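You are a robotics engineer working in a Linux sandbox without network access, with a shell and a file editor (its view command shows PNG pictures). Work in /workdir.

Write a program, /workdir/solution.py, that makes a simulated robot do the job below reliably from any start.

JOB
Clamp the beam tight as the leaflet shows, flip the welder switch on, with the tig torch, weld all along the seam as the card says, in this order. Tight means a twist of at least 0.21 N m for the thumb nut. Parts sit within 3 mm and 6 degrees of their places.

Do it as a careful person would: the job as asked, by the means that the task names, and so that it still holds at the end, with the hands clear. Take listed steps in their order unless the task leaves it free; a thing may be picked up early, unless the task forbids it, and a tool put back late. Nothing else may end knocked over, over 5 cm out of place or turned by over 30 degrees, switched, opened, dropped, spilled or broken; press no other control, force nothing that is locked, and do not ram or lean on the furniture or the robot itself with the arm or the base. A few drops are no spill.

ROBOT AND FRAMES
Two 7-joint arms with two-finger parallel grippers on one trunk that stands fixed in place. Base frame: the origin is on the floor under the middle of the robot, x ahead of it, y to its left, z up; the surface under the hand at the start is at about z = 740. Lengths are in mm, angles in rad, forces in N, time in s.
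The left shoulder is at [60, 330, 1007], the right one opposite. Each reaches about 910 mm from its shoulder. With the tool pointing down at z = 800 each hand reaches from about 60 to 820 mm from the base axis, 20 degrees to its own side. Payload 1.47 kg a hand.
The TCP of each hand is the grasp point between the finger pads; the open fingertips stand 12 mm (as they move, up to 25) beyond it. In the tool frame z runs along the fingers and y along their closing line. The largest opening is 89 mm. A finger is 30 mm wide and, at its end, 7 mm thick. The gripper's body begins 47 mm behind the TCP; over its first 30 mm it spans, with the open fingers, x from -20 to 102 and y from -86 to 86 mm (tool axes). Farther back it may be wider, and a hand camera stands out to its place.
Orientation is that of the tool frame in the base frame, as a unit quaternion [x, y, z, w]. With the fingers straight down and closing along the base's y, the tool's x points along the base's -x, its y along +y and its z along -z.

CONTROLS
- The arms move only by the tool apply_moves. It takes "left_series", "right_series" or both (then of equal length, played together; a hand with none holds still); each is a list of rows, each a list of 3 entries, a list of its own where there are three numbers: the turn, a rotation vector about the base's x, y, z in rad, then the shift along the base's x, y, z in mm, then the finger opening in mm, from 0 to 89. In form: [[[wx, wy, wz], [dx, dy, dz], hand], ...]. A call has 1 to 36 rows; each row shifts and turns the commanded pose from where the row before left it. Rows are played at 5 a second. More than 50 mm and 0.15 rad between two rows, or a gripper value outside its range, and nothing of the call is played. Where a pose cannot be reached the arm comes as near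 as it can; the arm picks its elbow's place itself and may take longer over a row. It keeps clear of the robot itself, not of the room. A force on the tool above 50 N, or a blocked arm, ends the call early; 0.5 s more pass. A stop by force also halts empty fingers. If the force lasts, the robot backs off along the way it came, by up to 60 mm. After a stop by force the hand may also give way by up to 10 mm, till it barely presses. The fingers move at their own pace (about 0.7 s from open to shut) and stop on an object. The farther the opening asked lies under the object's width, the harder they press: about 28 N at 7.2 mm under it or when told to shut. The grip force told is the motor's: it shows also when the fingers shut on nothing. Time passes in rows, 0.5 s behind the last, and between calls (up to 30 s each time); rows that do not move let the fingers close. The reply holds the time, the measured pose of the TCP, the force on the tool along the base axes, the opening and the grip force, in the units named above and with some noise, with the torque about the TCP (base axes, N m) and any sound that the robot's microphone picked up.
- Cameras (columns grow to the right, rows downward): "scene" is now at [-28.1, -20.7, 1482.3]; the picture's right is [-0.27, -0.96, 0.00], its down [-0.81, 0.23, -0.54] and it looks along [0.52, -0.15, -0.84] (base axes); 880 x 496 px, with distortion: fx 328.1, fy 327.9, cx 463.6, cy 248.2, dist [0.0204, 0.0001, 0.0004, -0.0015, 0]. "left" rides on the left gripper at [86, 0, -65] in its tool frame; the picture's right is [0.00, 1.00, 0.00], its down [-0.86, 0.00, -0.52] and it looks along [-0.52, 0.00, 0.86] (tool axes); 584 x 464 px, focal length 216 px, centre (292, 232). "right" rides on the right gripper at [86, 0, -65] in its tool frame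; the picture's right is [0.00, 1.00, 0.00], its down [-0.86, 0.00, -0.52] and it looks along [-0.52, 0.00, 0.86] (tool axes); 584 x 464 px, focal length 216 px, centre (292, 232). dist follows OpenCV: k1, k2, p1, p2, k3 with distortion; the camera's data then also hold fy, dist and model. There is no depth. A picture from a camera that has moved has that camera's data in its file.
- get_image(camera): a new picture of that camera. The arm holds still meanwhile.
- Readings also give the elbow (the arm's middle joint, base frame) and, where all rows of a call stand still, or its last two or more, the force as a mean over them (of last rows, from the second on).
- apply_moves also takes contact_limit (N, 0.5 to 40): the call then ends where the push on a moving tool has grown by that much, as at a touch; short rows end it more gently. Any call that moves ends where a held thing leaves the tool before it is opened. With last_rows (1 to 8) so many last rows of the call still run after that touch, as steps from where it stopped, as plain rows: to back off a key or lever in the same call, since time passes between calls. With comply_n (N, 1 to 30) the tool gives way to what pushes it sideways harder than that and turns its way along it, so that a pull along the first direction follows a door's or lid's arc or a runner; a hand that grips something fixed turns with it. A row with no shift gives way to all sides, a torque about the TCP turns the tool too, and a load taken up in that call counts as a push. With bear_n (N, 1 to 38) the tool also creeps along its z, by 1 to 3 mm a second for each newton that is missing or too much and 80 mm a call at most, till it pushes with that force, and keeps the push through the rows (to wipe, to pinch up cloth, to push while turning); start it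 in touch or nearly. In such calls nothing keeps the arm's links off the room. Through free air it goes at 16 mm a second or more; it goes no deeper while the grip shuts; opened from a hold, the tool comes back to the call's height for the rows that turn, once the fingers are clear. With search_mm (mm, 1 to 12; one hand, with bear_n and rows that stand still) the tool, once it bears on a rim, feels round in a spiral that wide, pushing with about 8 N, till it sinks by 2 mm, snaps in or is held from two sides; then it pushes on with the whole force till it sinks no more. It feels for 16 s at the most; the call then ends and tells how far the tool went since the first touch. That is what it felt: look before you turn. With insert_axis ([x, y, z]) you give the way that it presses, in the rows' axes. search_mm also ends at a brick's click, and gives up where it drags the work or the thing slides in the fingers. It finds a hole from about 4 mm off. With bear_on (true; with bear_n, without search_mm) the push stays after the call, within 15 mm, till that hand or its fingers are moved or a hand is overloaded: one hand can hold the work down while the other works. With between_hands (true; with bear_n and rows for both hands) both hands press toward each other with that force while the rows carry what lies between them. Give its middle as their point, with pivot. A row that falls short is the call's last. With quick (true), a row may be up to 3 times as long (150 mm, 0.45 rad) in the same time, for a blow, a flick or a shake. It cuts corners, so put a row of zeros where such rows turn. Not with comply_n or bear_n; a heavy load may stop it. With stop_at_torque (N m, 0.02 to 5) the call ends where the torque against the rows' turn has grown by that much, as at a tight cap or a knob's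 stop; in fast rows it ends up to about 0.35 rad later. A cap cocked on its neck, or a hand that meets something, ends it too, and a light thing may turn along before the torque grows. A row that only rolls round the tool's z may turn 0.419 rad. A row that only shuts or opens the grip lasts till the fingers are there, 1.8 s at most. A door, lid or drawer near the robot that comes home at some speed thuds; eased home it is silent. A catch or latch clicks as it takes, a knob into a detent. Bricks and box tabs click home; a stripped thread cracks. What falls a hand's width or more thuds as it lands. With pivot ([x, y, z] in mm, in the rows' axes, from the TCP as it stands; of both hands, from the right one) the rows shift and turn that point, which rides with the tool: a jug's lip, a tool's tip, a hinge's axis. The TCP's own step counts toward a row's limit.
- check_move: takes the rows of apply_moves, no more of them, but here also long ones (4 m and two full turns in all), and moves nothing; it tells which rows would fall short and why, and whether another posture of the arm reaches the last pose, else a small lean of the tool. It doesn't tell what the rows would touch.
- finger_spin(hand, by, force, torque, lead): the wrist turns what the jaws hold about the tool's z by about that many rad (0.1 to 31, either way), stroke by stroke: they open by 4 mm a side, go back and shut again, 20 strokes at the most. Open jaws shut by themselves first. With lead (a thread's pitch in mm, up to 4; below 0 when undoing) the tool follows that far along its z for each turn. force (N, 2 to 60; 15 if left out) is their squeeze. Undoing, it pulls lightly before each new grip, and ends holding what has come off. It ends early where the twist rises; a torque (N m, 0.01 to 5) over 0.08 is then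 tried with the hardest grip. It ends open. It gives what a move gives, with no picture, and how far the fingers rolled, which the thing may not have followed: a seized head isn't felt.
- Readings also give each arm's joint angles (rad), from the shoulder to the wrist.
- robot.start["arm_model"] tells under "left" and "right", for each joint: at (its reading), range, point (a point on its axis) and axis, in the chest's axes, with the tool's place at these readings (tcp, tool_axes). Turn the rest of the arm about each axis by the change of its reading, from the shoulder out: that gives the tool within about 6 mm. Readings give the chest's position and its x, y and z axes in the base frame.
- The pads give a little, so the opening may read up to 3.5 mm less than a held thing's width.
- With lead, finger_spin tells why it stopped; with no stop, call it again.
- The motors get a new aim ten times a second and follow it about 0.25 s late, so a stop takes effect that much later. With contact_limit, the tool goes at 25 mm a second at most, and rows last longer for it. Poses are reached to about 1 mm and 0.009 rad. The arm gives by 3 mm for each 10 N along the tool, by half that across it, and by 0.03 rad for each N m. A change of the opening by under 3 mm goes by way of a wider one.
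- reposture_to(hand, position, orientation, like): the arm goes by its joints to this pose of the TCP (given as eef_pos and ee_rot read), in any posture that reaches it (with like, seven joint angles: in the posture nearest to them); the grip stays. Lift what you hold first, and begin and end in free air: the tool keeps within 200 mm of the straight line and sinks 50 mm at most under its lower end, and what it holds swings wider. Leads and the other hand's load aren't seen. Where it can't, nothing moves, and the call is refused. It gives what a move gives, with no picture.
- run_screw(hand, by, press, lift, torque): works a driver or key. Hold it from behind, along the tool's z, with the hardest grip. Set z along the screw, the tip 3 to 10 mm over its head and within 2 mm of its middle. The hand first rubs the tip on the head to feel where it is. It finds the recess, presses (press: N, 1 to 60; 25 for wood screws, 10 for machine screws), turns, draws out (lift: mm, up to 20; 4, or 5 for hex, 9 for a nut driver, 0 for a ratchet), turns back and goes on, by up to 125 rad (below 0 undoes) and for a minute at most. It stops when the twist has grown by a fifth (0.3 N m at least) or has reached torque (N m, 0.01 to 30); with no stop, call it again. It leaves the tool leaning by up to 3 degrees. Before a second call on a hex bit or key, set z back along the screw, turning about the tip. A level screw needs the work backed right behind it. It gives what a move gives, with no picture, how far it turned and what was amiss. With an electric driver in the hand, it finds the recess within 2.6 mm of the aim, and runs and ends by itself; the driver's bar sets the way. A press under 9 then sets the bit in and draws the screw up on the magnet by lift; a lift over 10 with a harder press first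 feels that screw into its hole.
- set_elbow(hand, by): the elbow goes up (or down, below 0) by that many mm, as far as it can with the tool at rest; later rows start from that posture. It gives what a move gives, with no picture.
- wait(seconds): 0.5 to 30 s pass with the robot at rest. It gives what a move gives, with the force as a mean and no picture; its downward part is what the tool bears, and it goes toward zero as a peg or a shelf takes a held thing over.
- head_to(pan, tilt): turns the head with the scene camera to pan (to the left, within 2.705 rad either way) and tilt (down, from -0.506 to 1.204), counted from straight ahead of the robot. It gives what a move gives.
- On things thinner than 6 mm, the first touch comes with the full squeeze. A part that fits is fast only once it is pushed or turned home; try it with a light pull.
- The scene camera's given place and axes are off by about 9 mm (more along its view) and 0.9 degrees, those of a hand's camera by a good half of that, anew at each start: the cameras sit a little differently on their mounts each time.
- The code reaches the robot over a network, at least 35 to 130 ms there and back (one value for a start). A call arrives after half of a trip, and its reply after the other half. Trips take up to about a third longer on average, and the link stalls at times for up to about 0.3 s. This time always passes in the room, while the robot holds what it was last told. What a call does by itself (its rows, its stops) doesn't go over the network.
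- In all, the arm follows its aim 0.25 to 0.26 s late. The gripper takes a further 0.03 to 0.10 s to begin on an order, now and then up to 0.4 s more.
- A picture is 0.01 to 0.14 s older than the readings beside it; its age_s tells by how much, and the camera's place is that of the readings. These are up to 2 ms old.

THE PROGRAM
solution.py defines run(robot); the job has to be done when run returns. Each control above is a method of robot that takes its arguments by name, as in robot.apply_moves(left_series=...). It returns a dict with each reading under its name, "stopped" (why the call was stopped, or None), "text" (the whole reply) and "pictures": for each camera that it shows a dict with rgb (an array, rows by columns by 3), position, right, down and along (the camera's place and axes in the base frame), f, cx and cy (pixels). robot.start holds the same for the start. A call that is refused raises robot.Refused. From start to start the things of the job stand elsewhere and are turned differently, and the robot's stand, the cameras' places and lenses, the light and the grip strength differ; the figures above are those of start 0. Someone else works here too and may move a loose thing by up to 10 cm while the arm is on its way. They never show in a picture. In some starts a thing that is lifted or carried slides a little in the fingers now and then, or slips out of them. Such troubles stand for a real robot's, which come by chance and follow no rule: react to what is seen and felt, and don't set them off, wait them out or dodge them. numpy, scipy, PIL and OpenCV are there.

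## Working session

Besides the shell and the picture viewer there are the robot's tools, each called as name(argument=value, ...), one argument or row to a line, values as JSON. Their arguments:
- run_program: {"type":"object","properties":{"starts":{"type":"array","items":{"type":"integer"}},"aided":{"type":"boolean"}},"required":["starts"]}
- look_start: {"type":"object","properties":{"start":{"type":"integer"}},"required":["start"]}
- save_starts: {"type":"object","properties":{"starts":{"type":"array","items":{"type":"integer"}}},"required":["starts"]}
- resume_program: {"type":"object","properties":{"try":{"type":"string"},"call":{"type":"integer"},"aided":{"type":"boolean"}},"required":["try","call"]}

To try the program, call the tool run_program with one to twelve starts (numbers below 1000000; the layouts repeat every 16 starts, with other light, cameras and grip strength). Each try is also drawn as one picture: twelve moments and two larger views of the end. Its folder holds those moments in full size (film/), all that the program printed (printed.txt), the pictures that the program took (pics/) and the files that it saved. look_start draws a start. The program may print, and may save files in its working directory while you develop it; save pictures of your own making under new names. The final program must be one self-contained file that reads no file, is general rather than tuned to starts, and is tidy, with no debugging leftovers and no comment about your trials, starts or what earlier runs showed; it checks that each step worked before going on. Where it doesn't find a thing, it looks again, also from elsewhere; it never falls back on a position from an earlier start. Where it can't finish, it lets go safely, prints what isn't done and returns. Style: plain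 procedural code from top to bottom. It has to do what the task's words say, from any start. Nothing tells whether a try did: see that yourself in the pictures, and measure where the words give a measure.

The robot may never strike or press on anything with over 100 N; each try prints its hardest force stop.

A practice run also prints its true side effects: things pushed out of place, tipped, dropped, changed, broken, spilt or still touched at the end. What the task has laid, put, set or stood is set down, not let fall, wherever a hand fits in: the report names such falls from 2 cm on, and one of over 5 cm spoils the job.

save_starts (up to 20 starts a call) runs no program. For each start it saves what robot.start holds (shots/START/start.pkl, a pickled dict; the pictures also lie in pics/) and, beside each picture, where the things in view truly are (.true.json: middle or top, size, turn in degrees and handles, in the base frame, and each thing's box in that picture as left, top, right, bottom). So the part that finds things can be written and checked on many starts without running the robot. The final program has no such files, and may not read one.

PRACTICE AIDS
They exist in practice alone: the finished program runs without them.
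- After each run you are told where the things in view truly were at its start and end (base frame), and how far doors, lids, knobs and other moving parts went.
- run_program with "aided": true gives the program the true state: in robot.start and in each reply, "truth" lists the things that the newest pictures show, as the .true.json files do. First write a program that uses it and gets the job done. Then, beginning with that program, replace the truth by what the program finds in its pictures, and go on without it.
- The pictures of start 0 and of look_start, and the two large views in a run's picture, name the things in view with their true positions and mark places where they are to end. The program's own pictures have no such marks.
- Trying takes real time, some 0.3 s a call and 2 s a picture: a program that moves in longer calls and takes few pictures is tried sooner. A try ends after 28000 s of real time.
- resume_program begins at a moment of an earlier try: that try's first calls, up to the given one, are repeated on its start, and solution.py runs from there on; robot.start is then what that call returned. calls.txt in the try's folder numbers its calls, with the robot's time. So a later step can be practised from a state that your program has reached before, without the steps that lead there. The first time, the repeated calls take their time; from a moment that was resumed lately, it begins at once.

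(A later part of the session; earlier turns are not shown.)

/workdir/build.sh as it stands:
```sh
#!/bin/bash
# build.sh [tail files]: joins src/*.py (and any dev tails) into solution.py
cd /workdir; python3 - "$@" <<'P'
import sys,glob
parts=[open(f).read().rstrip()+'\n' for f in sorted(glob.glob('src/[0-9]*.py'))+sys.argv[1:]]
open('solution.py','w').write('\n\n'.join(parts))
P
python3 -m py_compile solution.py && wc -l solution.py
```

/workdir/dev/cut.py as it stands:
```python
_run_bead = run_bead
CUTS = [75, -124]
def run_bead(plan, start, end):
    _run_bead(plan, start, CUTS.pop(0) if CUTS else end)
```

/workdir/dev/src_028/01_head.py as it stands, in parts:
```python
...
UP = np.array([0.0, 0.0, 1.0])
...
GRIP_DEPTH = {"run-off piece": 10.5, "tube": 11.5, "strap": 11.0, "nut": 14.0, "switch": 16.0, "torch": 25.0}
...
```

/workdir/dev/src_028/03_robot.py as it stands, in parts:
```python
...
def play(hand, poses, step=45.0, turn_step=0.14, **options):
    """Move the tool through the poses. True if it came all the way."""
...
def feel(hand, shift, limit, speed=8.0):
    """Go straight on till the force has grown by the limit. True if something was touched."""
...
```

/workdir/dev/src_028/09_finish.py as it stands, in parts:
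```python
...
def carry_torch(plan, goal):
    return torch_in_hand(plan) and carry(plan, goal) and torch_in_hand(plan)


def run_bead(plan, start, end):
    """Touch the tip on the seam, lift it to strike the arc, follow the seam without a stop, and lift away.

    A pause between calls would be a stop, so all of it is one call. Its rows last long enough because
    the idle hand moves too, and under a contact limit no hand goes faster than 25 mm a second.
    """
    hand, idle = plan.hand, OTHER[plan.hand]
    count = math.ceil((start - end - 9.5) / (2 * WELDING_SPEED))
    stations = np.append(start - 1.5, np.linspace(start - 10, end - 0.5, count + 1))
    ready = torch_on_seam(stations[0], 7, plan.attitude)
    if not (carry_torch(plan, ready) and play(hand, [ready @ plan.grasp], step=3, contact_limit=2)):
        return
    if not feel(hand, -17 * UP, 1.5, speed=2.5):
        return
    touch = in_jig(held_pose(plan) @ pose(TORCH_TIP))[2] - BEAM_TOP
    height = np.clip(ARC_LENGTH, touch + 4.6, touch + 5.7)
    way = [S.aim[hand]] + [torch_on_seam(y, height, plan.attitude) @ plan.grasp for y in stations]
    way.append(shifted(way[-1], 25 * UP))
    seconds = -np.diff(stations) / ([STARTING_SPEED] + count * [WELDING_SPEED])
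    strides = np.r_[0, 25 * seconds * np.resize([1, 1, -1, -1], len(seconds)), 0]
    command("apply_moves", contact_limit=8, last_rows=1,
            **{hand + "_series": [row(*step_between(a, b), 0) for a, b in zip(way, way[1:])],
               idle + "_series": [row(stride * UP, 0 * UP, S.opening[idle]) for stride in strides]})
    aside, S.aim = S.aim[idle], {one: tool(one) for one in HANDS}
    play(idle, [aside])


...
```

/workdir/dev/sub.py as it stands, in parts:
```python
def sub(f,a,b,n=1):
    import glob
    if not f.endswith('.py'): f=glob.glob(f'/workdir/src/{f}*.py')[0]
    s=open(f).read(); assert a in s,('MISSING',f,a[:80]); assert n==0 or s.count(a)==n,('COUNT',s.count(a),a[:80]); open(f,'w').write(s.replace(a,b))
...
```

```bash
cd /workdir/dev; cat t24.py; cat lib.py | head -60; cat sub.py
```

```text
from lib import *
for r in [(24,s) for s in range(208,220)]+[(25,s) for s in (220,221,222,223,332,339,347)]:
    n=[n for n,s in stacks(r) if 'torch_slide' in s][0]-1
    start(r[1]%16); v=loadv(r,n); setparts(v)
    R=[x for x in recs(r) if x['r']['time']<=v.d['time']][-1]; S.now=R['r']; S.chest=np.array(R['r']['chest position'])
    S.parked={v.camera:False,OTHER[v.camera]:True}
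    out=[]
    for depth in (19,25):
        GRIP_DEPTH['torch']=depth; p=plan_weld(); out.append('%s %.2f %s p%.0f'%(p.hand,p.cost,np.degrees(p.attitude).round(),np.degrees(np.arcsin(p.grasp[0,2]))))
    print(r,*out,sep=' | ',flush=True)
import glob,pickle,json,time,sys
exec(''.join(open(f).read()+'\n\n' for f in sorted(glob.glob('/workdir/src/[0-9]*.py'))))
np.set_printoptions(precision=2,suppress=True,linewidth=200)
def start(s):
    st=pickle.load(open(f'/workdir/shots/{s}/start.pkl','rb')); begin(SimpleNamespace(start=st)); return st
def truths(s):
    T={}
    for f in glob.glob(f'/workdir/shots/{s}/pics/*.true.json'):
        d=json.load(open(f)); d=d if isinstance(d,list) else d.get('things',d)
        for t in d: T[(t['name'],tuple(t['centre']))]=t
    return list(T.values())
KIND={'clamp strap':'strap','long box tube':'tube','run-off piece':'run-off piece','thumb nut':'nut'}
def tpose(t): return pose(t['centre'],np.radians(t['yaw']+(90 if t['name']=='clamp strap' else 0))*UP)
def rundir(r): return '/workdir/runs/%03d_start%d'%r
def loadv(r,n):
    d=pickle.load(open(f'{rundir(r)}/v{n:03d}.pkl','rb'))
    if not hasattr(S,'now'): start(r[1]%16)
    S.jig=d['jig']; S.mount=d['mount']; S.now=dict(S.now); S.now[d['camera']+'_grip_width']=d['width']
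    g=d['given']; S.now[d['camera']+'_eef_pos']=d.get('tool',g)[:3,3]; v=make_view(d['camera'],dict(rgb=cv2.imdecode(d['rgb'],1),f=d['focal'],cx=d['centre'][0]+.5,cy=d['centre'][1]+.5,right=g[:3,0],down=g[:3,1],along=g[:3,2],position=g[:3,3]))
    v.d=d; v.n=n; v.truth=d['truth']; return v
def nviews(r): return len(glob.glob(rundir(r)+'/v???.pkl'))
def show(ims,cols=3,labels=None,z=1,out='/workdir/v/a.png'):
    from mont import mont
    ims=[(i.rgb if hasattr(i,'rgb') else i).clip(0,255).astype(np.uint8) for i in ims]
    ims=[np.dstack([i]*3) if i.ndim==2 else i[...,::-1].copy() for i in ims]
    if z!=1: ims=[cv2.resize(i,None,fx=z,fy=z,interpolation=cv2.INTER_CUBIC if z>1 else cv2.INTER_AREA) for i in ims]
    mont(ims,out,min(cols,len(ims)),labels)
def overlay(v,shape,T,colour=None,r=30,z=6,span=2,img=None,c=None):
    c=(project(v,T[:3,3]) if c is None else np.array(c)).round().astype(int); im=cv2.getRectSubPix((v.rgb if img is None else img).clip(0,255).astype(np.uint8),(2*r+1,2*r+1),(float(c[0]),float(c[1])))
    im=cv2.resize(im,None,fx=z,fy=z,interpolation=cv2.INTER_NEAREST if z>3 else cv2.INTER_CUBIC); f=lambda p:tuple(((p-c+r+.5)*z).astype(int).tolist())
    if shape is not None:
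        P,N=outline(v,shape,T) if not isinstance(shape,tuple) else shape
        for p in project(v,mapped(T,P)): cv2.circle(im,f(p),1,(0,255,255),-1)
        if colour:
            for p in edges_near(v,P,N,T,colour,span)[2]: cv2.circle(im,f(p),1,(255,255,0),-1)
    return im
def world(s):
    """S filled in from the truth of a saved start"""
    start(s); T=[]
    for k in [x for x in list(range(32))+[44,60,76,92] if x%16==s%16]:
        for t in truths(k):
            if not any(t['name']==u['name'] and length(np.array(t['centre'])-u['centre'])<15 for u in T): T.append(t)
    j=[t for t in T if t['name']=='beam jig'][0]; set_jig(pose([*j['centre'][:2],740]))
    S.parts=[SimpleNamespace(kind=KIND[t['name']],pose=tpose(t),done=False) for t in T if t['name'] in KIND]
    for p in S.parts: p.pose[2,3]=740+SIZE[p.kind][2]/2
    set_switch(on_jig(-65,-440,48)); set_torch(on_jig(-78,-325,76,np.pi))
    S.parked={'left':False,'right':True}
def recs(r):
    f=open(rundir(r)+'/rec.pkl','rb'); R=[]
    while True:
        try: R.append(pickle.load(f))
        except EOFError: return R
def rtool(r,h): return pose(r[h+'_eef_pos'],Rotation.from_quat(r[h+'_ee_rot']).as_rotvec())
def tjig(s): return pose([*[t for t in truths(s%16) if t['name']=='beam jig'][0]['centre'][:2],740])
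def tnear(truth,kind,p):
    T=[t for t in truth or [] if KIND.get(t['name'],'torch' if t['name']=='tig torch' else '')==kind]
    return min(T,key=lambda t:length(np.array(t['centre'])-p)) if T else None
def setparts(v):
    S.parts=[SimpleNamespace(**p) for p in v.d['parts']]; set_jig(v.d['jig'])
    for p in list(S.parts):
def sub(f,a,b,n=1):
    import glob
    if not f.endswith('.py'): f=glob.glob(f'/workdir/src/{f}*.py')[0]
    s=open(f).read(); assert a in s,('MISSING',f,a[:80]); assert n==0 or s.count(a)==n,('COUNT',s.count(a),a[:80]); open(f,'w').write(s.replace(a,b))
def put(f,name,text):
    import glob,re
    f=glob.glob(f'/workdir/src/{f}*.py')[0]; s=open(f).read()
    m=re.search(r'^def %s\(.*?(?=\n\n\n|\Z)'%name,s,re.S|re.M); assert m,name
    open(f,'w').write(s[:m.start()]+text.strip('\n')+(s[m.end():] or '\n') if text else s[:m.start()]+s[m.end():].lstrip('\n'))
```

```bash
cd /workdir; cat src/07*.py
```

```text
# ---------------------------------------------------------------- finding the parts

def features_of(kind):
    """The convex shapes by whose outlines a thing is known, each with its colour; the main one first."""
    if kind == "tube":
        return [(corners((400, 21, 0)) + 12.5 * UP, "bright")]
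    if kind == "nut":
        return [(np.concatenate([ring(14.4, -4.3), ring(14.4, 8.5)]), "red"), (ring(4.2, 8.5), "dark")]
    if kind == "strap":
        return [(corners(SIZE[kind]), "green"), (ring(4.75, 7), "dark")]
    if kind == "knob":
        return [(np.concatenate([ring(20, 0), ring(20, -8)]), "red")]
    if kind == "torch":
        cup = np.concatenate([ring(5.2, 7.6), ring(7.5, 23.7), ring(7.5, 70)])
        return [(np.concatenate([corners((110, 20, 15)), corners((110, 15, 20))]), "dark"),
                (mapped(pose(TORCH_TIP, (0, -TORCH_RAKE, 0)), cup), "pink")]
    return [(np.concatenate([corners(size) for size in ((50, 25, 20), (50, 23.5, 23.5), (50, 20, 25))]), "dark")]


def fit_outlines(views, features, guess, spreads):
    """Fit the features to the edges of their colours.

    The spreads tell how far the pose may be from the guess: three shifts and three turns, in its own axes.
    Returns the pose, and the share of the main outline in view that has an edge on it.
    """
    scales = np.append(spreads, [0.5] * len(features))

    def placed(values):
        return guess @ pose(*(values * scales)[:6].reshape(2, 3))

    def errors(values, found):
        frame, widening = placed(values), (values * scales)[6:]
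        offsets = [edge_errors(view, edges, frame) - widening[k] for k, view, edges in found]
        return np.concatenate(offsets + [0.3 * values])

    values = np.zeros(len(scales))
    for span in (6, 4, 2):
        frame = placed(values)
        found = [(k, view, edges_near(view, *outline(view, shape, frame), frame, colour, span))
                 for k, (shape, colour) in enumerate(features) for view in views]
        for _ in range(4):
            misses = errors(values, found)
            slopes = np.array([errors(values + nudge, found) - misses for nudge in 1e-3 * np.eye(len(values))]) / 1e-3
            weights = 1 / (1 + (4 * misses / span) ** 2)
            weights[-len(values):] = 10
            values -= np.linalg.solve(slopes * weights @ slopes.T, slopes * weights @ misses)
    main = found[:len(views)]
    hits = (np.abs(errors(values, main)[:-len(values)]) < 1).sum()
    return placed(values), hits / max(sum(edges[3] for _, _, edges in main), 20)


def nearest_views(views, place):
    showing = [view for view in views if sampled(view.free, project(view, [place]))[0]]
    return sorted(showing, key=lambda view: length(view.given[:3, 3] - place))[:4]


def fit_part(views, kind, guess):
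    """The pose near the guess, at its height, that fits the nearest views best, and how well it does (0 to 1)."""
    views = nearest_views(views, guess[:3, 3])
    if not views:
        return guess, 0.0
    round_part = kind in ("nut", "knob")
    return fit_outlines(views, features_of(kind), guess, (10, 10, 0, 0, 0, 0 if round_part else 0.6))


def nut_likeness(views, frame):
    """A factor for the score of a nut's outline, from its faces: round a dark hole it is red above, brass below."""
    votes, contrast = 0, 0
    for view in views:
        eye = mapped(inverse(frame), view.given[:3, 3])
        face, hole = (sampled(view.rgb, project(view, mapped(frame, ring(radius, 8.5 if eye[2] > 0 else -4.3))))
                      for radius in (6.3, 2.5))
        votes += eye[2] / length(eye) * ((tint(face, "red") > 0).mean() - 0.5)
        contrast += max(0, 1 - hole[:, 0].mean() / (face[:, 0].mean() + 1)) / len(views)
    return 1 + 1.7 * contrast ** 2 if votes > 0 else 0


def stretches_of(points):
    """For each point of a run-off piece's outline: whether it is on one end, on a side, or on the other end."""
    return 1.0 * (np.trunc(points[:, :1] / 24.9) == [-1, 0, 1])


def run_off_likeness(views, frame):
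    """A factor for the score of a run-off piece's outline: unlike a strip of shadow, it has an edge at both ends."""
    (shape, colour), hits, in_view = features_of("run-off piece")[0], np.zeros(3), np.ones(3)
    for view in views:
        points, normals = outline(view, shape, frame)
        edges = edges_near(view, points, normals, frame, colour, 2)
        hits += (np.abs(edge_errors(view, edges, frame)) < 1.3) @ stretches_of(edges[0])
        in_view += sampled(view.free, project(view, mapped(frame, points))) @ stretches_of(points)
    return min(1.2, 0.45 + (hits / in_view)[::2].min())


def ways_to_lie(kind, propped):
    """How a fallen part may lie other than flat: each way's pose from the flat one, its spreads and a handicap."""
    ways, (roll, pitch) = [], (0, 0.05) if kind == "tube" else (0.5, 0.5)
    for rise, *tilt in ((20, 0, 0), (8, roll, 0), (8, -roll, 0), (12, 0, pitch), (12, 0, -pitch)) if propped else ():
        ways.append((pose(rise * UP, (*tilt, 0)), (10, 10, 10, roll, pitch, 0.5 * (kind != "nut")), 0.15))
    if kind == "strap":
        ways.append((pose(5 * UP, (math.pi / 2, 0, 0)), (10, 0, 10, 0, 0.5, 0), 0.05))
        ways.append((pose(18 * UP, (0, math.pi / 2, 0)), (3, 10, 10, 0.5, 0.3, 0.3), 0.05))
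    if kind == "nut":
        ways.append((pose(turn=(math.pi, 0, 0)), (10, 10, 0, 0, 0, 0), 0))
        for swing in (pose(turn=yaw * UP) for yaw in np.radians(range(0, 360, 30))):
            ways.append((swing @ pose(3.3 * UP, (0.56, 0, 0)), (10, 10, 3, 0, 0.1, 0), 0.05))
            ways.append((swing @ pose(6 * UP, (math.pi / 2, 0, 0)), (10, 0, 10, 0.1, 0.5, 0), 0))
    return ways


def fit_fallen(views, kind, guess):
    """As fit_part, but the part may have turned over, or lie on or against something near, where that fits better."""
    known = [points_of(part) for part in S.parts if part.done or part.kind != kind]
    others = np.concatenate([*S.fixtures.values(), *known])
    ground = S.jig[2, 3] + ground_height(*in_jig(guess)[:2])
    propped = room_round(kind, guess, others[others[:, 2] > ground + 3]) < 15
    if not propped:
        guess = shifted(guess, (ground + SIZE[kind][2] / 2 - guess[2, 3]) * UP)
    fits, views = [fit_part(views, kind, guess)], nearest_views(views, guess[:3, 3])
    for way, spreads, handicap in ways_to_lie(kind, propped) if views and (fits[0][1] < 0.85 or kind == "nut") else ():
        frame, score = fit_outlines(views, features_of(kind)[:1], guess @ way, spreads)
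        if frame[2, 3] > S.jig[2, 3] + SIZE[kind][2] / 2 - 0.5:
            fits.append((frame, score - handicap))
    if kind == "nut":
        fits = [(frame, score * nut_likeness(views, frame)) for frame, score in fits]
    if kind == "run-off piece":
        fits = [(frame, score * run_off_likeness(views, frame) * (room_round(kind, frame, others) > -3))
                for frame, score in fits]
    frame, score = max(fits, key=lambda fit: fit[1])
    return frame, score if len(views) > 1 else 0.65 * score


def on_bench(places):
    """Whether the places lie on the stretch of bench round the jig, in front of the leaflet and the card."""
    local = mapped(inverse(S.jig), places)
    return (local[..., 0] > -275) & (local[..., 0] < 235) & (np.abs(local[..., 1]) < 590)


def ground_height(x, y):
    """How high over the bench a loose part would rest at these places of the jig's frame."""
    has_beam = sum(part.kind == "tube" and part.done for part in S.parts) == 2
    on_plate, on_beam = (abs(x) < 72) & (abs(y) < 245), has_beam & (abs(x) < 26) & (abs(y) < 226)
    return np.maximum(PLATE_TOP * on_plate, BEAM_TOP * on_beam)


def map_from_above(views, colour, height):
    """The views as one map, that high over the ground: its cells' places, and how much they have the colour."""
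    x, y = np.meshgrid(*[np.arange(-200, 201) * MAP_CELL] * 2)
    places = mapped(S.jig, np.stack([x, y, ground_height(x, y) + height], -1))
    total, weight = np.zeros(x.shape), np.full(x.shape, 1e-3)
    for view in views:
        pixels = project(view, places)
        seen = sampled(view.free, pixels).astype(float)
        if colour in ("bright", "dark"):
            shade = np.log(sampled(cv2.blur(view.rgb[..., 2], (2, 2)), pixels + 0.5) + 30)
            if colour == "dark":
                shade = -np.log(sampled(view.rgb.max(2), pixels) + 30)
            shade -= cv2.blur(shade * seen, (31, 31)) / (cv2.blur(seen, (31, 31)) + 1e-6)
        else:
            shade = sampled(1.0 * mask_of(view, colour), pixels)
        trust = seen * on_bench(places) * (300 / length(places - view.given[:3, 3])).clip(0, 1.3) ** 4
        total, weight = total + trust * shade, weight + trust
    return places, (total / weight).astype(np.float32)


def tube_guesses(views):
    """Poses of the long bright bands on the map."""
    _, shades = map_from_above(views, "bright", 25)
    middle, bands = len(shades) // 2, []
    for degrees in range(-90, 90, 2):
        swing = cv2.getRotationMatrix2D((middle, middle), degrees, 1)
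        shade = cv2.warpAffine(shades, swing, shades.shape)
        top, flank = cv2.blur(shade, (5, 5)), cv2.blur(shade, (5, 1))
        ridge = (top - np.maximum(np.roll(flank, 5, 0), np.roll(flank, -5, 0))).clip(-0.1, 0.15)
        band = uniform_filter1d(ridge, round(SIZE["tube"][0] / MAP_CELL), axis=1)
        for line, column in np.argwhere((band == cv2.dilate(band, np.ones((15, 151)))) & (band > 0.06)):
            x, y = (cv2.invertAffineTransform(swing) @ [column, line, 1] - middle) * MAP_CELL
            guess = on_jig(x, y, ground_height(x, y) + 12.5, math.radians(degrees))
            if on_bench(mapped(guess, corners((340, 0, 0)))).all():
                bands.append((band[line, column], guess))
    return distinct(bands, "tube")[:4]


def snap_to_edges(views, place):
    """How much of a run-off piece's outline can be laid on a dark patch's rim near that place, and at which pose.

    The worst of its two ends and its sides counts.
    """
    shape, best = features_of("run-off piece")[0][0], (0, None)
    shifts, views = filled_box(np.eye(4), (54, 54, 0), 2.5), nearest_views(views, place)
    for yaw in np.radians(range(0, 180, 10)) if views else ():
        frame, rim, in_view = pose(place, yaw * UP), 0, 0
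        for view in views:
            points, normals = outline(view, shape, frame)
            some = np.linspace(0, len(points) - 1, 24).astype(int)
            pixels = project(view, mapped(frame, points[some]) + shifts[:, None])
            across = normals[some] * (1 + 400 / length(view.given[:3, 3] - place))
            inner, outer = (sampled(view.rgb[..., 1], pixels + side * across) for side in (-1, 1))
            seen, stretches = 1.0 * sampled(view.free, pixels), stretches_of(points[some])
            rim += (seen * (2.5 * (outer - inner) / (inner + 30)).clip(0, 1)) @ stretches
            in_view += seen @ stretches
        support = (rim / np.maximum(in_view, 5)).min(1)
        if support.max() > best[0]:
            best = support.max(), shifted(frame, shifts[support > support.max() - 0.02].mean(0))
    return best


def small_part_guesses(views, kind):
    """Poses of the spots on the map that stand out most by the part's colour."""
    places, shades = map_from_above(views, features_of(kind)[0][1], SIZE[kind][2] / 2)
    spots = cv2.GaussianBlur(shades, (0, 0), 3.5) - cv2.GaussianBlur(shades, (0, 0), 9)
    peaks = (spots == cv2.dilate(spots, np.ones((11, 11)))) & (spots > 0.04)
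    best = places[peaks][np.argsort(-spots[peaks])[:24]]
    if kind == "run-off piece":
        heels = mapped(S.jig, [(-62, 0, 25), (62, 0, 25)])
        snaps = [snap_to_edges(views, place) for place in best]
        return [frame for support, frame in snaps if support > 0.4 and length(heels - frame[:3, 3]).min() > 25]
    return [pose(place, yaw * UP) for place in best for yaw in np.radians(range(0, 180, 180 if kind == "nut" else 45))]


def overlap(one, other, kind):
    """Whether two poses are too near each other to be those of two parts."""
    offset = mapped(inverse(one), other[:3, 3])
    return abs(offset[1]) < 20 and abs(offset[0]) < max(20, SIZE[kind][0] / 2)


def distinct(scored, kind):
    """The poses of (score, pose) pairs, best first, without those that overlap a better one."""
    kept = []
    for _, frame in sorted(scored, key=lambda pair: -pair[0]):
        if not any(overlap(other, frame, kind) for other in kept):
            kept.append(frame)
    return kept


def sightings(views, kind, fit=fit_part, hints=(), least=0.55):
    """The poses of the parts of that kind that the views show on the jig's side of the torch, best first."""
    guesses = [*hints, *(tube_guesses(views) if kind == "tube" else small_part_guesses(views, kind))]
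    fits = [fit(views, kind, guess) for guess in guesses if in_jig(guess)[1] > in_jig(S.torch.pose)[1] + 20]
    return distinct([(score, frame) for frame, score in fits if score > least], kind)


def nearer_hand(place):
    return min(HANDS, key=lambda hand: length(place - shoulder(hand)) + 200 * S.parked[hand])


def more_views(near=None):
    """Views taken one after another: of the place where a thing was last, then of the whole bench."""
    stations = [] if near is None else [(near, 310, math.pi), (near, 260, math.pi / 2)]
    for heading in (math.pi, math.pi / 2):
        stations += [(on_jig(x, y, 15)[:3, 3], 320, heading)
                     for x, y in ((50, 390), (-150, 0), (-130, 390), (130, 40), (-60, -260))]
    for target, distance, heading in stations:
        yield from look_at(nearer_hand(target), target, distance, yaw_of(S.jig) + heading)


def search(what, finder, views, near=None):
    """What the finder makes of the views; while that is nothing, views from elsewhere are added to them."""
    found, further = finder(views) if views else None, more_views(near)
    while found is None:
        views.append(next(further, None))
        if views[-1] is None:
            raise RuntimeError(f"{what} can't be found")
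        found = finder(views)
    return found


def find_pair(views, kind):
    found = sightings(views, kind)
    return found[:2] if len(found) >= 2 else None


def likely_poses(views, part):
    """Where a lost part may well lie: as it was left; a nut or a strap also on a stud.

    A run-off piece, whose top may be as light as the jig, is tried all round its last place and on the tubes.
    """
    guesses = [pose(part.pose[:3, 3], yaw_of(part.pose) * UP)]
    if part.kind in ON_STUD:
        guesses += [on_jig(x, 0, ON_STUD[part.kind]) for x in (STUD_X, -STUD_X)]
    if part.kind == "run-off piece":
        x, y, _ = filled_box(pose(in_jig(part.pose)), (150, 250, 0), 50).T
        places = [mapped(S.jig, np.c_[x, y, ground_height(x, y) + 12.5])]
        places += [filled_box(shifted(tube.pose, 25 * UP), (400, 0, 0), 50) for tube in S.parts if tube.kind == "tube"]
        snaps = [snap_to_edges(views, place) for place in np.concatenate(places)]
        guesses += [frame for support, frame in snaps if support > 0.25]
    return guesses


def find_again(part):
    """Look for a part that isn't where it was thought to be, with its twin blanked out of the views.

    With each view it may lie farther off; and where its colour gives it away, its outline may fit worse.
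    """
    kind = part.kind
    twin = next(other for other in S.parts if other.kind == kind and other is not part)
    last = part.pose[:3, 3] * [1, 1, 0] + (S.jig[2, 3] + 15) * UP

    def finder(views):
        blank_out(views[-1], mapped(twin.pose, corners(SIZE[kind])))
        reach = 200 if kind == "tube" else 140 * len(views)
        least = max(0.25, 0.7 - 0.1 * len(views)) if kind in ("strap", "nut") else 0.55
        for frame in sightings(views, kind, fit_fallen, likely_poses(views, part), least) if len(views) > 1 else ():
            if length(frame[:3, 3] - last) < reach and not overlap(twin.pose, frame, kind):
                return frame
        return None

    part.pose = search(f"a {kind}", finder, [], last)


def find_switch(views):
    """The pose of the red disc under the switch's bar, known by the yellow box all round it."""
    guesses = []
    for view in views:
        for place in on_level(view, blobs(mask_of(view, "red"), 80), KNOB_FOOT + 5):
            box = sampled(view.rgb, project(view, ring(33, -9) + place))
            if on_bench(place) and (tint(box, "yellow") > 0).mean() > 0.5:
                guesses.append((-length(view.given[:3, 3] - place), pose(place - 5 * UP)))
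    fits = [fit_part(views, "knob", guess) for guess in distinct(guesses, "nut")]
    return next((frame for frame, score in fits if score > 0.35), None)


def find_torch(views):
    """The pose of the torch, known by its pink cup and the dark handle that leads from it over the yellow rest."""
    cup = mapped(pose(TORCH_TIP, (0, -TORCH_RAKE, 0)), 17 * UP)
    handle, guesses = np.outer(np.arange(-48, 49, 4), [1, 0, 0]), []
    for view in views:
        places = on_level(view, blobs(mask_of(view, "pink"), 25), TORCH_REST + cup[2])
        dark = cv2.blur((view.rgb.max(2) < 0.8 * np.median(view.rgb[:280].max(2))) * 1.0 * view.free, (15, 15))
        yellow = cv2.blur(1.0 * mask_of(view, "yellow"), (15, 15))
        for place in places[on_bench(places)]:
            options = [pose(place, yaw * UP) @ pose(-cup) for yaw in np.radians(np.arange(360))]
            lines = np.array([mapped(option, handle) for option in options])
            scores = (sampled(dark, project(view, lines)).mean(1)
                      * sampled(yellow, project(view, lines - 73 * UP)).mean(1))
            if scores.max() > 0.15:
                guesses += [options[(scores.argmax() + swing) % 360] for swing in (-4, 0, 4)]
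    fits = sorted((fit_part(views, "torch", guess) for guess in guesses), key=lambda fit: -fit[1])
    refits = [fit_part(views, "torch", frame) for frame, _ in fits[:3]]
    frame, score = max(refits, key=lambda fit: fit[1], default=(None, 0))
    return frame if score > 0.55 else None


def set_switch(knob):
    S.switch = SimpleNamespace(kind="switch", pose=shifted(knob, SIZE["switch"][2] / 2 * UP), done=False)
    S.parts.append(S.switch)
    S.fixtures["switch box"] = filled_box(shifted(knob, -26 * UP), (96, 84, 44))


def set_torch(frame):
    S.torch = SimpleNamespace(kind="torch", pose=frame, done=False)
    S.parts.append(S.torch)
    S.fixtures["torch rest"] = np.concatenate([filled_box(frame @ pose((x, 0, -37)), (6, 30, 78)) for x in (-48, 48)])


def survey():
    """Find the jig, the welder's switch, the torch and the eight loose parts."""
    find_jig()
    views = []
    calibrate("right", views)
    views += look_at("right", on_jig(-120, -400, 60)[:3, 3], 240, yaw_of(S.jig) + math.pi)
    set_switch(search("the welder's switch", find_switch, views))
    set_torch(search("the torch", find_torch, views))
    calibrate("left", views)
    views += look_at("left", on_jig(50, 390, 15)[:3, 3], 320, yaw_of(S.jig) + math.pi)
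    for kind in ("nut", "strap", "run-off piece", "tube"):
        pair = search(f"the second {kind}", lambda views, kind=kind: find_pair(views, kind), views)
        S.parts += [SimpleNamespace(kind=kind, pose=frame, first_pose=frame, done=False) for frame in pair]
```

```bash
cd /workdir/dev; sed -i 's/for depth in (19,25)/for depth in (25,30)/' t24.py; timeout 560 python3 t24.py
```

```text
(24, 208) | right 0.05 [90.  0.  0.] p0 | right 0.05 [90.  0.  0.] p0
(24, 209) | left 0.05 [90.  0.  0.] p0 | left 0.05 [90.  0.  0.] p0
(24, 210) | right 0.05 [90.  0.  0.] p0 | right 0.05 [90.  0.  0.] p0
(24, 211) | right 2.07 [ 90.   0. -24.] p20 | right 2.09 [ 90.   0. -24.] p20
(24, 212) | right 0.48 [90.  0.  0.] p10 | right 0.48 [90.  0.  0.] p10
(24, 213) | right 0.23 [90.  0.  0.] p0 | right 0.23 [90.  0.  0.] p0
(24, 214) | right 0.14 [90.  0.  0.] p0 | right 0.14 [90.  0.  0.] p0
(24, 215) | right 0.05 [90.  0.  0.] p0 | right 0.05 [90.  0.  0.] p0
(24, 216) | right 0.05 [90.  0.  0.] p0 | right 0.05 [90.  0.  0.] p0
(24, 217) | right 0.19 [90.  0.  0.] p0 | right 0.17 [90.  0.  0.] p0
(24, 218) | right 0.23 [90.  0.  0.] p0 | right 0.23 [90.  0.  0.] p0
(24, 219) | right 1.11 [90. -5.  0.] p20 | right 1.08 [90.  0.  0.] p20
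(25, 220) | right 4.05 [ 90.   0. -24.] p10 | right 4.18 [ 80.   0. -24.] p10
(25, 221) | right 0.05 [90.  0.  0.] p0 | right 0.05 [90.  0.  0.] p0
(25, 222) | right 0.14 [90.  0.  0.] p0 | right 0.14 [90.  0.  0.] p0
(25, 223) | right 0.05 [90.  0.  0.] p0 | right 0.05 [90.  0.  0.] p0
(25, 332) | right 4.03 [ 90.   0. -24.] p10 | right 4.16 [ 80.   0. -24.] p10
(25, 339) | right 2.07 [ 90.   0. -24.] p20 | right 2.61 [ 90.   0. -16.] p30
(25, 347) | right 1.11 [90.  0.  0.] p20 | right 1.08 [90.  0.  0.] p20
```

```bash
cd /workdir/dev; python3 - <<'P'
from sub import *
sub('09','''def run_bead(plan, start, end):''','''def firmly_held(plan):
    """Whether the torch still sits deep enough in the fingers to weld with."""
    return (plan.grasp - plan.first_grasp)[2, 3] < 0.45 * GRIP_DEPTH["torch"]


def run_bead(plan, start, end):''')
sub('09','''    if not (carry_torch(plan, ready) and play(hand, [ready @ plan.grasp], step=3, contact_limit=2)):
        return
    if not feel(hand, -17 * UP, 1.5, speed=2.5):
        return
''','''    if not (firmly_held(plan) and carry_torch(plan, ready) and firmly_held(plan)):
        return
    if not (play(hand, [ready @ plan.grasp], step=3, contact_limit=2) and feel(hand, -17 * UP, 1.5, speed=2.5)):
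        return
''')
P
cd /workdir; cat src/04*.py src/05*.py src/06*.py
```

```text
# ---------------------------------------------------------------- reach and clearance

def shoulder(hand):
    return np.array(S.arm[hand]["point"][0]) + S.chest


def bearing(hand, places):
    away = np.asarray(places) - shoulder(hand)
    return np.arctan2(away[..., 1], away[..., 0])


def arm_chain(hand, angles):
    """For rows of joint angles: the tool's poses, and a point and the axis of each joint."""
    arm = S.arm[hand]
    link = np.tile(pose(S.chest), (len(angles), 1, 1))
    points, axes = [], []
    for joint in range(7):
        point, axis = np.array(arm["point"][joint]), np.array(arm["axis"][joint])
        points.append(link[:, :3, :3] @ point + link[:, :3, 3])
        axes.append(link[:, :3, :3] @ axis)
        swing = np.tile(np.eye(4), (len(angles), 1, 1))
        swing[:, :3, :3] = Rotation.from_rotvec(np.outer(angles[:, joint] - arm["at"][joint], axis)).as_matrix()
        swing[:, :3, 3] = point - swing[:, :3, :3] @ point
        link = link @ swing
    at_rest = pose(arm["tcp"])
    at_rest[:3, :3] = np.array(arm["tool_axes"]).T
    return link @ at_rest, np.stack(points, 1), np.stack(axes, 1)


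def postures(hand, goals):
    """Elbow-up joint angles for each pose, and a cost that is infinite where they don't reach it."""
    goals = np.array(goals).reshape(-1, 4, 4)
    angles = np.tile([0, 0.3, 0, 1.9, 0, 1.0, 0], (len(goals), 1))
    angles[:, 0] = S.arm[hand]["axis"][0][2] * bearing(hand, goals[:, :3, 3] - 247 * goals[:, :3, 2])
    free = [0, 1, 3, 4, 5]
    for _ in range(22):
        reached, points, axes = arm_chain(hand, angles)
        error = np.c_[(goals - reached)[:, :3, 3] / 300, (goals - reached)[:, :3, 2]]
        slopes = np.concatenate([np.cross(axes, reached[:, None, :3, 3] - points) / 300,
                                 np.cross(axes, reached[:, None, :3, 2])], 2)[:, free]
        change = np.linalg.solve(slopes @ slopes.transpose(0, 2, 1) + 1e-3 * np.eye(5), slopes @ error[..., None])
        angles[:, free] += change[..., 0] / np.maximum(1, np.abs(change).max(1) / 0.35)
    twist = (np.cross(reached[:, :3, 0], goals[:, :3, 0]) * axes[:, 6]).sum(1)
    angles[:, 6] = np.arctan2(twist, (reached[:, :3, 0] * goals[:, :3, 0]).sum(1))
    stretch = length(points[:, 5] - points[:, 0])
    lowest, highest = np.array(S.arm[hand]["range"]).T
    good = ((length(error) < 3e-3) & (stretch < 641) & (stretch > 175) & (angles[:, 5] > 0.2)
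            & (np.abs(angles[:, 6]) < 2.8) & (angles > lowest + 0.06).all(1) & (angles < highest - 0.06).all(1))
    excess = np.c_[(stretch - 600) / 25, (245 - stretch) / 50, (np.abs(angles[:, 6]) - 2.2) / 0.5,
                   (np.abs(angles[:, 4]) - 0.7) / 0.6, (0.45 - angles[:, 5]) / 0.15]
    return angles, np.where(good, (np.maximum(excess, 0) ** 2).sum(1) + 0.02 * np.abs(angles[:, 6]), np.inf)


def hand_boxes(opening):
    """One half (y >= 0) of the gripper as boxes in the tool frame: low corners, high corners."""
    pad, tip = opening / 2, finger_length(opening)
    boxes = np.array([[-15, pad, tip - 21, 15, pad + 7, tip],
                      [-15, pad, tip - 38, 15, pad + 14, tip - 21],
                      [-18, pad, -47, 18, pad + 30, tip - 38],
                      [-20, 0, -77, 40, pad + 42, -47],
                      [40, 0, -77, 102, 30, -47],
                      [-42, 0, -250, 102, 66, -77]])
    return boxes[:, :3], boxes[:, 3:]


def body(kind):
    """The boxes that a thing fills, each as its middle and its size."""
    if kind == "torch":
        return np.array([[(0, 0, 0), (170, 20, 20)], [(94, 0, -12), (32, 16, 91)]], float)
    return np.array([[(0, 0, 0), SIZE[kind]]], float)


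def points_of(part):
    return np.concatenate([filled_box(part.pose @ pose(middle), size) for middle, size in body(part.kind)])


def obstacles(ignored=None):
    """Points of everything on the bench but the given part."""
    return np.concatenate(list(S.fixtures.values()) + [points_of(part) for part in S.parts if part is not ignored])


def gap_to_box(points, low, high):
    outside = np.maximum(low - points, points - high)
    return (length(np.maximum(outside, 0)) + np.minimum(outside.max(1), 0)).min(initial=99.0)


def clearance(goal, opening, points):
    """The least distance between the gripper at that pose and the points."""
    local = (points - goal[:3, 3]) @ goal[:3, :3]
    local[:, 1] = np.abs(local[:, 1])
    local = local[(local[:, 1] < 140) & (local[:, 2] < 80) & (np.abs(local[:, 0] - 30) < 125)]
    return min(gap_to_box(local, low, high) for low, high in zip(*hand_boxes(opening)))


def room_round(kind, frame, points):
    """The least distance between a thing at that pose and the points."""
    local = mapped(inverse(frame), points)
    return min(gap_to_box(local, middle - size / 2, middle + size / 2) for middle, size in body(kind))


def off_bench(goals, opening):
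    """Whether the hand at each pose comes from above and keeps off the bench; only the fingertips may come close."""
    low, high = hand_boxes(opening)
    low[:, 1] = -high[:, 1]
    upward = np.array(goals)[:, None, 2]
    heights = upward[..., 3] + np.minimum(low * upward[..., :3], high * upward[..., :3]).sum(2) - S.jig[2, 3]
    return (heights > [0, 3, 6, 6, 6, 6]).all(1) & (upward[:, 0, 2] < -0.55)


def pose_costs(hand, goals, opening, points, room):
    """How awkward each pose is: for the arm, and for want of that much room round the gripper."""
    costs = np.where(off_bench(goals, opening), postures(hand, goals)[1], np.inf)
    for index in np.flatnonzero(np.isfinite(costs)):
        gap = clearance(goals[index], opening, points)
        costs[index] += 3 * max(0, 1 - gap / room) ** 2 + 4 * (gap < 0) if gap > -3 else np.inf
    return costs


def lean_and_heading(frame):
    """A tool pose as its lean from straight down (a rotation vector) and its turn about the vertical."""
    axis = np.cross(-UP, frame[:3, 2])
    lean = axis * math.atan2(length(axis), -frame[2, 2]) / max(length(axis), 1e-9)
    return lean, yaw_of(pose(turn=-lean) @ frame @ FINGERS_DOWN)


def winding(hand, frames, rolls):
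    """The hand's heading at these poses and wrist angles, counted on over full turns (up to a constant)."""
    return bearing(hand, frames[..., :3, 3]) - np.dot(S.arm[hand]["axis"][6], S.arm[hand]["tool_axes"][2]) * rolls


def way_between(hand, start, end):
    """Poses from start to end that turn the hand the way round that its wrist allows."""
    (lean_a, heading_a), (lean_b, heading_b) = lean_and_heading(start), lean_and_heading(end)
    rolls = postures(hand, [start, end])[0][:, 6]
    rolls[0] = joints(hand)[6] + wrapped(rolls[0] - joints(hand)[6])
    rough = np.diff(winding(hand, np.array([start, end]), rolls))[0]
    spin = rough + wrapped(heading_b - heading_a - rough)
    shift = end[:3, 3] - start[:3, 3]
    count = max(1, math.ceil(length(shift) / 30), math.ceil((abs(spin) + length(lean_b - lean_a)) / 0.135))
    return [pose(start[:3, 3] + share * shift, lean_a + share * (lean_b - lean_a))
            @ pose(turn=(heading_a + share * spin) * UP) @ FINGERS_DOWN for share in np.arange(1, count + 1) / count]


def raised(hand, frame, height):
    """The pose lifted to at least that height over the bench, and drawn in as far as the arm needs."""
    lifted = shifted(frame, max(0, S.jig[2, 3] + height - frame[2, 3]) * UP)
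    angle = bearing(hand, frame[:3, 3])
    pulls = np.arange(0, 120, 8)
    options = [shifted(lifted, -pull * np.array([math.cos(angle), math.sin(angle), 0])) for pull in pulls]
    return options[np.argmin(postures(hand, options)[1] + pulls / 10)]


# ---------------------------------------------------------------- longer moves

def swing_to(hand, goal):
    """Go by the joints to a pose in free air, ending with the elbow up. True if the robot did."""
    try:
        command("reposture_to", hand=hand, position=goal[:3, 3].tolist(), like=postures(hand, goal)[0][0].tolist(),
                orientation=Rotation.from_matrix(goal[:3, :3]).as_quat().tolist())
    except S.robot.Refused:
        return False
    S.aim[hand] = tool(hand)
    return not S.now["stopped"]


def travel(hand, goal, opening):
    """Take the empty hand to a pose over the bench, where it has that opening. True if it got there."""
    park(OTHER[hand])
    was_parked, S.parked[hand] = S.parked[hand], False
    direct, points = way_between(hand, S.aim[hand], goal), obstacles()
    if (not was_parked and len(direct) <= 12 and abs(joints(hand)[2]) < 0.6
            and np.isfinite(postures(hand, direct)[1]).all()
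            and min(clearance(frame, gap, points) for frame in direct for gap in (width(hand), opening)) > 15):
        S.opening[hand] = opening
        if play(hand, direct):
            return True
    height = 340 if was_parked else 190
    play(hand, [raised(hand, S.aim[hand], height)])
    above = raised(hand, goal, height)
    S.opening[hand] = opening
    return (swing_to(hand, above) or play(hand, way_between(hand, S.aim[hand], above))) and play(hand, [goal])


def park(hand):
    """Take the empty hand up and out to its own side."""
    if S.parked[hand]:
        return
    play(hand, [raised(hand, S.aim[hand], 340)])
    angle = 1.2 * SIDE[hand]
    place = shoulder(hand) + [400 * math.cos(angle), 400 * math.sin(angle), 100]
    aside = pose(place, (angle + math.pi) * UP) @ FINGERS_DOWN
    if not (swing_to(hand, aside) or play(hand, way_between(hand, S.aim[hand], aside))):
        raise RuntimeError(f"the {hand} arm can't be taken aside")
    S.parked[hand] = True


def viewpoint(hand, target, distance, heading):
    """A pose the arm can take from which its camera has the target well in view, or None."""
    upright = pose(turn=heading * UP) @ FINGERS_DOWN
    eye = target - distance * np.array([0.26 * math.cos(heading), 0.26 * math.sin(heading), -0.966])
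    upright[:3, 3] = eye - upright[:3, :3] @ CAMERA_ON_TOOL[:3, 3]
    angle = bearing(hand, target)
    inward = np.array([math.sin(angle), -math.cos(angle), 0])
    changes = np.array(list(itertools.product(np.arange(-0.3, 0.8, 0.1), (0, -0.4, 0.4, -0.8, 0.8))))
    options = [turned(turned(upright, spin * UP, target), lean * inward, target) for lean, spin in changes]
    costs = pose_costs(hand, options, WIDE_OPEN, obstacles(), 45) + np.abs(changes) @ [2, 1]
    return options[costs.argmin()] if costs.min() < 6 else None
# ---------------------------------------------------------------- pictures

def make_view(camera, picture):
    """A picture as a pinhole view, with a mask of the pixels that the gripper leaves free."""
    rgb = np.asarray(picture["rgb"])
    focal, centre = float(picture["f"]), np.array([picture["cx"], picture["cy"]], float) - 0.5
    if "dist" in picture:
        ideal = np.array([[focal, 0, centre[0]], [0, focal, centre[1]], [0, 0, 1]])
        real = ideal + np.diag([0, picture["fy"] - focal, 0])
        rgb = cv2.undistort(rgb, real, np.array(picture["dist"], float), None, ideal)
    given = np.eye(4)
    given[:3] = np.array([picture[key] for key in ("right", "down", "along", "position")], float).T
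    if camera in HANDS:
        given[:3, 3] += tool_reading(camera)[:3, 3] - (given @ inverse(CAMERA_ON_TOOL))[:3, 3]
    view = SimpleNamespace(camera=camera, rgb=rgb.astype(np.float32), focal=focal, centre=centre, given=given,
                           free=np.ones(rgb.shape[:2], np.uint8))
    if camera in HANDS:
        view.tool, view.opening = given @ inverse(CAMERA_ON_TOOL), width(camera)
        mask_gripper(view)
    return view


def mask_gripper(view):
    view.free[:430], view.free[430:] = 1, 0
    for (low, high), side in itertools.product(list(zip(*hand_boxes(view.opening)))[:3], (-1, 1)):
        box = (corners(high - low) + (low + high) / 2) * [1, side, 1]
        box[box[:, 2] < -46, 2] = -75
        blank_out(view, mapped(view.tool, box))


def blank_out(view, points):
    cv2.fillConvexPoly(view.free, cv2.convexHull(project(view, points).astype(np.int32)), 0)


def eye_of(view):
    return view.given @ S.mount[view.camera]


def project(view, points):
    eye = eye_of(view)
    local = (np.asarray(points, float) - eye[:3, 3]) @ eye[:3, :3]
    return local[..., :2] / np.maximum(local[..., 2:], 1) * view.focal + view.centre


def on_level(view, pixels, height):
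    """Where the rays through the pixels meet the level that high over the bench."""
    eye = eye_of(view)
    rays = np.c_[(np.reshape(pixels, (-1, 2)) - view.centre) / view.focal, np.ones(len(pixels))] @ eye[:3, :3].T
    return eye[:3, 3] + rays * (S.jig[2, 3] + height - eye[2, 3]) / np.minimum(rays[:, 2:], -1e-3)


def sampled(image, pixels):
    """The image's values at the pixels, and zero outside it."""
    where = [pixels[..., 1], pixels[..., 0]]
    if image.ndim == 2:
        return map_coordinates(image, where, order=1)
    return np.stack([map_coordinates(image[..., channel], where, order=1) for channel in range(3)], -1)


def look(hand):
    """Let the hand settle and take a picture with its camera."""
    command("wait", seconds=0.5)
    view = make_view(hand, S.robot.get_image(camera=hand)["pictures"][hand])
    S.aim[hand] = stepped(S.aim[hand], *step_between(tool(hand), view.tool))
    S.bias[hand] = step_between(tool_reading(hand), view.tool)[1]
    return view


def look_at(hand, target, distance, heading):
    """A list with one view of the target from the empty hand; empty where the arm can't get one."""
    goal = viewpoint(hand, target, distance, heading)
    return [look(hand)] if goal is not None and travel(hand, goal, WIDE_OPEN) else []


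def tint(rgb, colour):
    """Above zero where the pixels have that colour."""
    red, green, blue = np.moveaxis(rgb, -1, 0)
    total = red + green + blue + 20
    if colour == "blue":
        return (blue - red) / total - 0.13
    if colour == "green":
        return (green - np.maximum(red, blue)) / total - 0.07
    if colour == "red":
        return (red - 2 * green + blue).clip(None, red - green) / total - 0.13
    if colour == "pink":
        return (red - 2 * green + blue).clip(None, red - green) / total - 0.06
    return (np.minimum(red, green) - blue) / total - 0.2


def mask_of(view, colour):
    return (tint(view.rgb, colour) > 0) & view.free


def blobs(mask, least):
    """The middles of the mask's patches with at least that many pixels."""
    _, _, stats, middles = cv2.connectedComponentsWithStats(mask.astype(np.uint8))
    return middles[1:][stats[1:, cv2.CC_STAT_AREA] >= least]


def outline(view, shape, frame):
    """Points along the outline that a convex shape has in the view, with its outward normals there."""
    pixels = project(view, mapped(frame, shape))
    hull = cv2.convexHull(pixels.astype(np.float32), returnPoints=False)[:, 0]
    following = np.roll(hull, -1)
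    sides = pixels[following] - pixels[hull]
    ends = np.cumsum(length(sides))
    along = np.arange(0.7, ends[-1], max(2.0, ends[-1] / 200))
    side = np.searchsorted(ends, along)
    share = ((ends[side] - along) / length(sides)[side])[:, None]
    normals = sides[side][:, ::-1] * [1, -1] / length(sides)[side, None]
    return shape[hull[side]] * share + shape[following[side]] * (1 - share), normals


def edges_near(view, points, normals, frame, colour, span):
    """Where the colour ends, within a span of pixels across each outline point.

    Returns the points that have such an edge, their normals, the edges' pixels, and how many were in view.
    """
    across = np.arange(-span - 1.5, span + 1.51, 0.25)
    middles = project(view, mapped(frame, points))
    pixels = middles[:, None] + across[:, None] * normals[:, None]
    seen = sampled(view.free, pixels).all(1)
    profile = sampled(view.rgb, pixels)
    slope = gaussian_filter1d(profile, 2, axis=1, order=1, mode="nearest")
    if colour in ("dark", "bright"):
        rise = 150 * slope.mean(-1) / (profile.mean(-1) + 40)
        strength, ending = (rise if colour == "dark" else -rise).clip(0), True
    else:
        inside = tint(profile, colour) > 0
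        strength = length(slope * [0.55, 0.77, 0.33])
        ending = maximum_filter1d(np.roll(inside, 1, 1) & ~inside & (across > across[0]), 11, axis=1)
    usable = strength * ending * (np.abs(across) <= span)
    weights = strength ** 3 * (np.abs(across - across[usable.argmax(1), None]) <= 1.5) + 1e-12
    offsets = weights @ across / weights.sum(1)
    found = seen & (usable.max(1) > 1.3)
    return points[found], normals[found], (middles + offsets[:, None] * normals)[found], seen.sum()


def edge_errors(view, edges, frame):
    """How far, in pixels, the edges lie outside the outline."""
    points, normals, pixels, _ = edges
    return ((pixels - project(view, mapped(frame, points))) * normals).sum(1)
# ---------------------------------------------------------------- the jig and the cameras

def match_locators(view):
    """The jig pose that puts most locators on blue patches of the view, and how many it does."""
    patches = on_level(view, blobs(mask_of(view, "blue"), 6), 20)[:, :2]
    patches = patches[length(patches) < 1300]
    best, pattern = (0, S.jig), np.array(LOCATORS)[:, :2]
    for yaw in np.radians(np.arange(-90, 90, 1.5)) if len(patches) else ():
        spread = pattern @ pose(turn=yaw * UP)[:2, :2].T
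        middles = (patches[:, None] - spread).reshape(-1, 2)
        misses = length(middles[:, None, None] + spread[:, None] - patches).min(2)
        scores = (1 - (misses / 16) ** 2).clip(0).sum(1)
        if scores.max() > best[0]:
            best = scores.max(), pose([*middles[scores.argmax()], BENCH_HEIGHT], yaw * UP)
    return best


def best_match(views):
    return max((match_locators(view) for view in views), key=lambda match: match[0])


def find_jig():
    """Find the jig roughly, in the first pictures or else with the arms aside and the head turned."""
    score, jig = best_match([make_view(camera, picture) for camera, picture in S.now["pictures"].items()])
    for pan in (0, 0.5, -0.5):
        if score > 5.5:
            break
        park("left")
        park("right")
        command("head_to", pan=pan, tilt=0.95)
        score, jig = match_locators(make_view("scene", S.robot.get_image(camera="scene")["pictures"]["scene"]))
    if score <= 5.5:
        raise RuntimeError("the jig isn't in sight")
    set_jig(jig)


def set_jig(jig):
    """Take that pose for the jig, and keep the hands off it and off the leaflet and card that lean back behind it."""
    S.jig = jig
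    boxes = [((0, 0, PLATE_TOP), (144, 490, 0))] + [((x, y, 23), (2 * a - 2, 2 * b - 2, 3)) for x, y, a, b in LOCATORS]
    for side in (-1, 1):
        boxes += [((side * STUD_X, 0, 45), (7, 7, 40)), ((side * 62, 0, 31), (12, 37, 22))]
    for z in range(0, 270, 18):
        boxes += [((205 + 0.75 * z, 355, z), (0, 440, 0)), ((236 + 0.75 * z, -60, z), (0, 320, 0))]
    S.fixtures["jig"] = np.concatenate([filled_box(on_jig(*middle), size) for middle, size in boxes])


def locator_shapes():
    levels = ((PLATE_TOP, 0), (22.3, 0), (25, 2.2))
    return [np.array([(x + i * (a - chamfer), y + j * (b - chamfer), z) for z, chamfer in levels
                      for i in (-1, 1) for j in (-1, 1)]) for x, y, a, b in LOCATORS]


def fit_mounts_and_jig(views):
    """Fit the cameras' seats on the hands and the jig's pose to the locators. Returns the error in pixels."""
    shapes, rough = locator_shapes(), best_match(views[:4])[1]
    spreads = np.array([8, 8, 8, 0.02, 0.02, 0.02] * 2 + [30, 30, 0.1, 2])

    def adopt(values):
        for hand, seat in zip(HANDS, values[:12].reshape(2, 2, 3)):
            S.mount[hand] = pose(*seat)
        return rough @ pose((values[12], values[13], 0), values[14] * UP)

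    def patch_errors(values, pairs):
        jig = adopt(values)
        misses = [project(view, mapped(jig, point)) - patch for view, point, patch in pairs]
        return np.concatenate(misses + [values / spreads])

    def outline_errors(values, found):
        jig, widening = adopt(values), values[15]
        return np.concatenate([edge_errors(view, edges, jig) - widening for view, edges in found] + [values / spreads])

    values = np.zeros(len(spreads))
    for reach in (24, 10):
        jig, pairs = adopt(values), []
        for view in views:
            patches = blobs(mask_of(view, "blue"), 25)
            for patch, place in zip(patches, on_level(view, patches, 19)):
                point = min((shape.mean(0) for shape in shapes), key=lambda middle: length(mapped(jig, middle) - place))
                if length(mapped(jig, point) - place) < reach:
                    pairs.append((view, point, patch))
        if sum(view.camera == views[-1].camera for view, _, _ in pairs) < 10:
            return math.inf
        values = least_squares(patch_errors, values, args=(pairs,), loss="soft_l1", x_scale=spreads).x
    for span in (3, 1.5):
        jig, found = adopt(values), []
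        for view in views:
            mask_gripper(view)
            points, normals = (np.concatenate(part) for part in zip(*(outline(view, shape, jig) for shape in shapes)))
            found.append((view, edges_near(view, points, normals, jig, "blue", span)))
        result = least_squares(outline_errors, values, args=(found,), loss="soft_l1", f_scale=0.3, x_scale=spreads)
        values = result.x
    set_jig(adopt(values))
    return np.median(np.abs(result.fun))


def calibrate(hand, views):
    """Add views of this hand's half of the jig from all round, which fix the jig's pose and the camera's seat."""
    side, quarter = SIDE[hand], SIDE[hand] * math.pi / 2
    first = ((0, 190, 240, 0), (-70, 290, 290, -quarter), (0, 165, 135, -quarter),
             (130 * side, 60, 310, math.pi), (0, 60, 240, quarter), (0, 165, 135, quarter))
    further = ((0, 200, 260, math.pi), (0, 80, 260, 0), (0, 160, 300, quarter))
    for stations in (first, further):
        for x, y, distance, heading in stations:
            views += look_at(hand, on_jig(x, side * y, 20)[:3, 3], distance, yaw_of(S.jig) + heading)
        if sum(view.camera == hand for view in views) >= 4 and fit_mounts_and_jig(views) < 0.4:
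            return
    raise RuntimeError(f"the {hand} camera's pictures of the jig don't agree")
```

```bash
cd /workdir; ./build.sh dev/cut.py dev/log.py
```

```text
1792 solution.py
```

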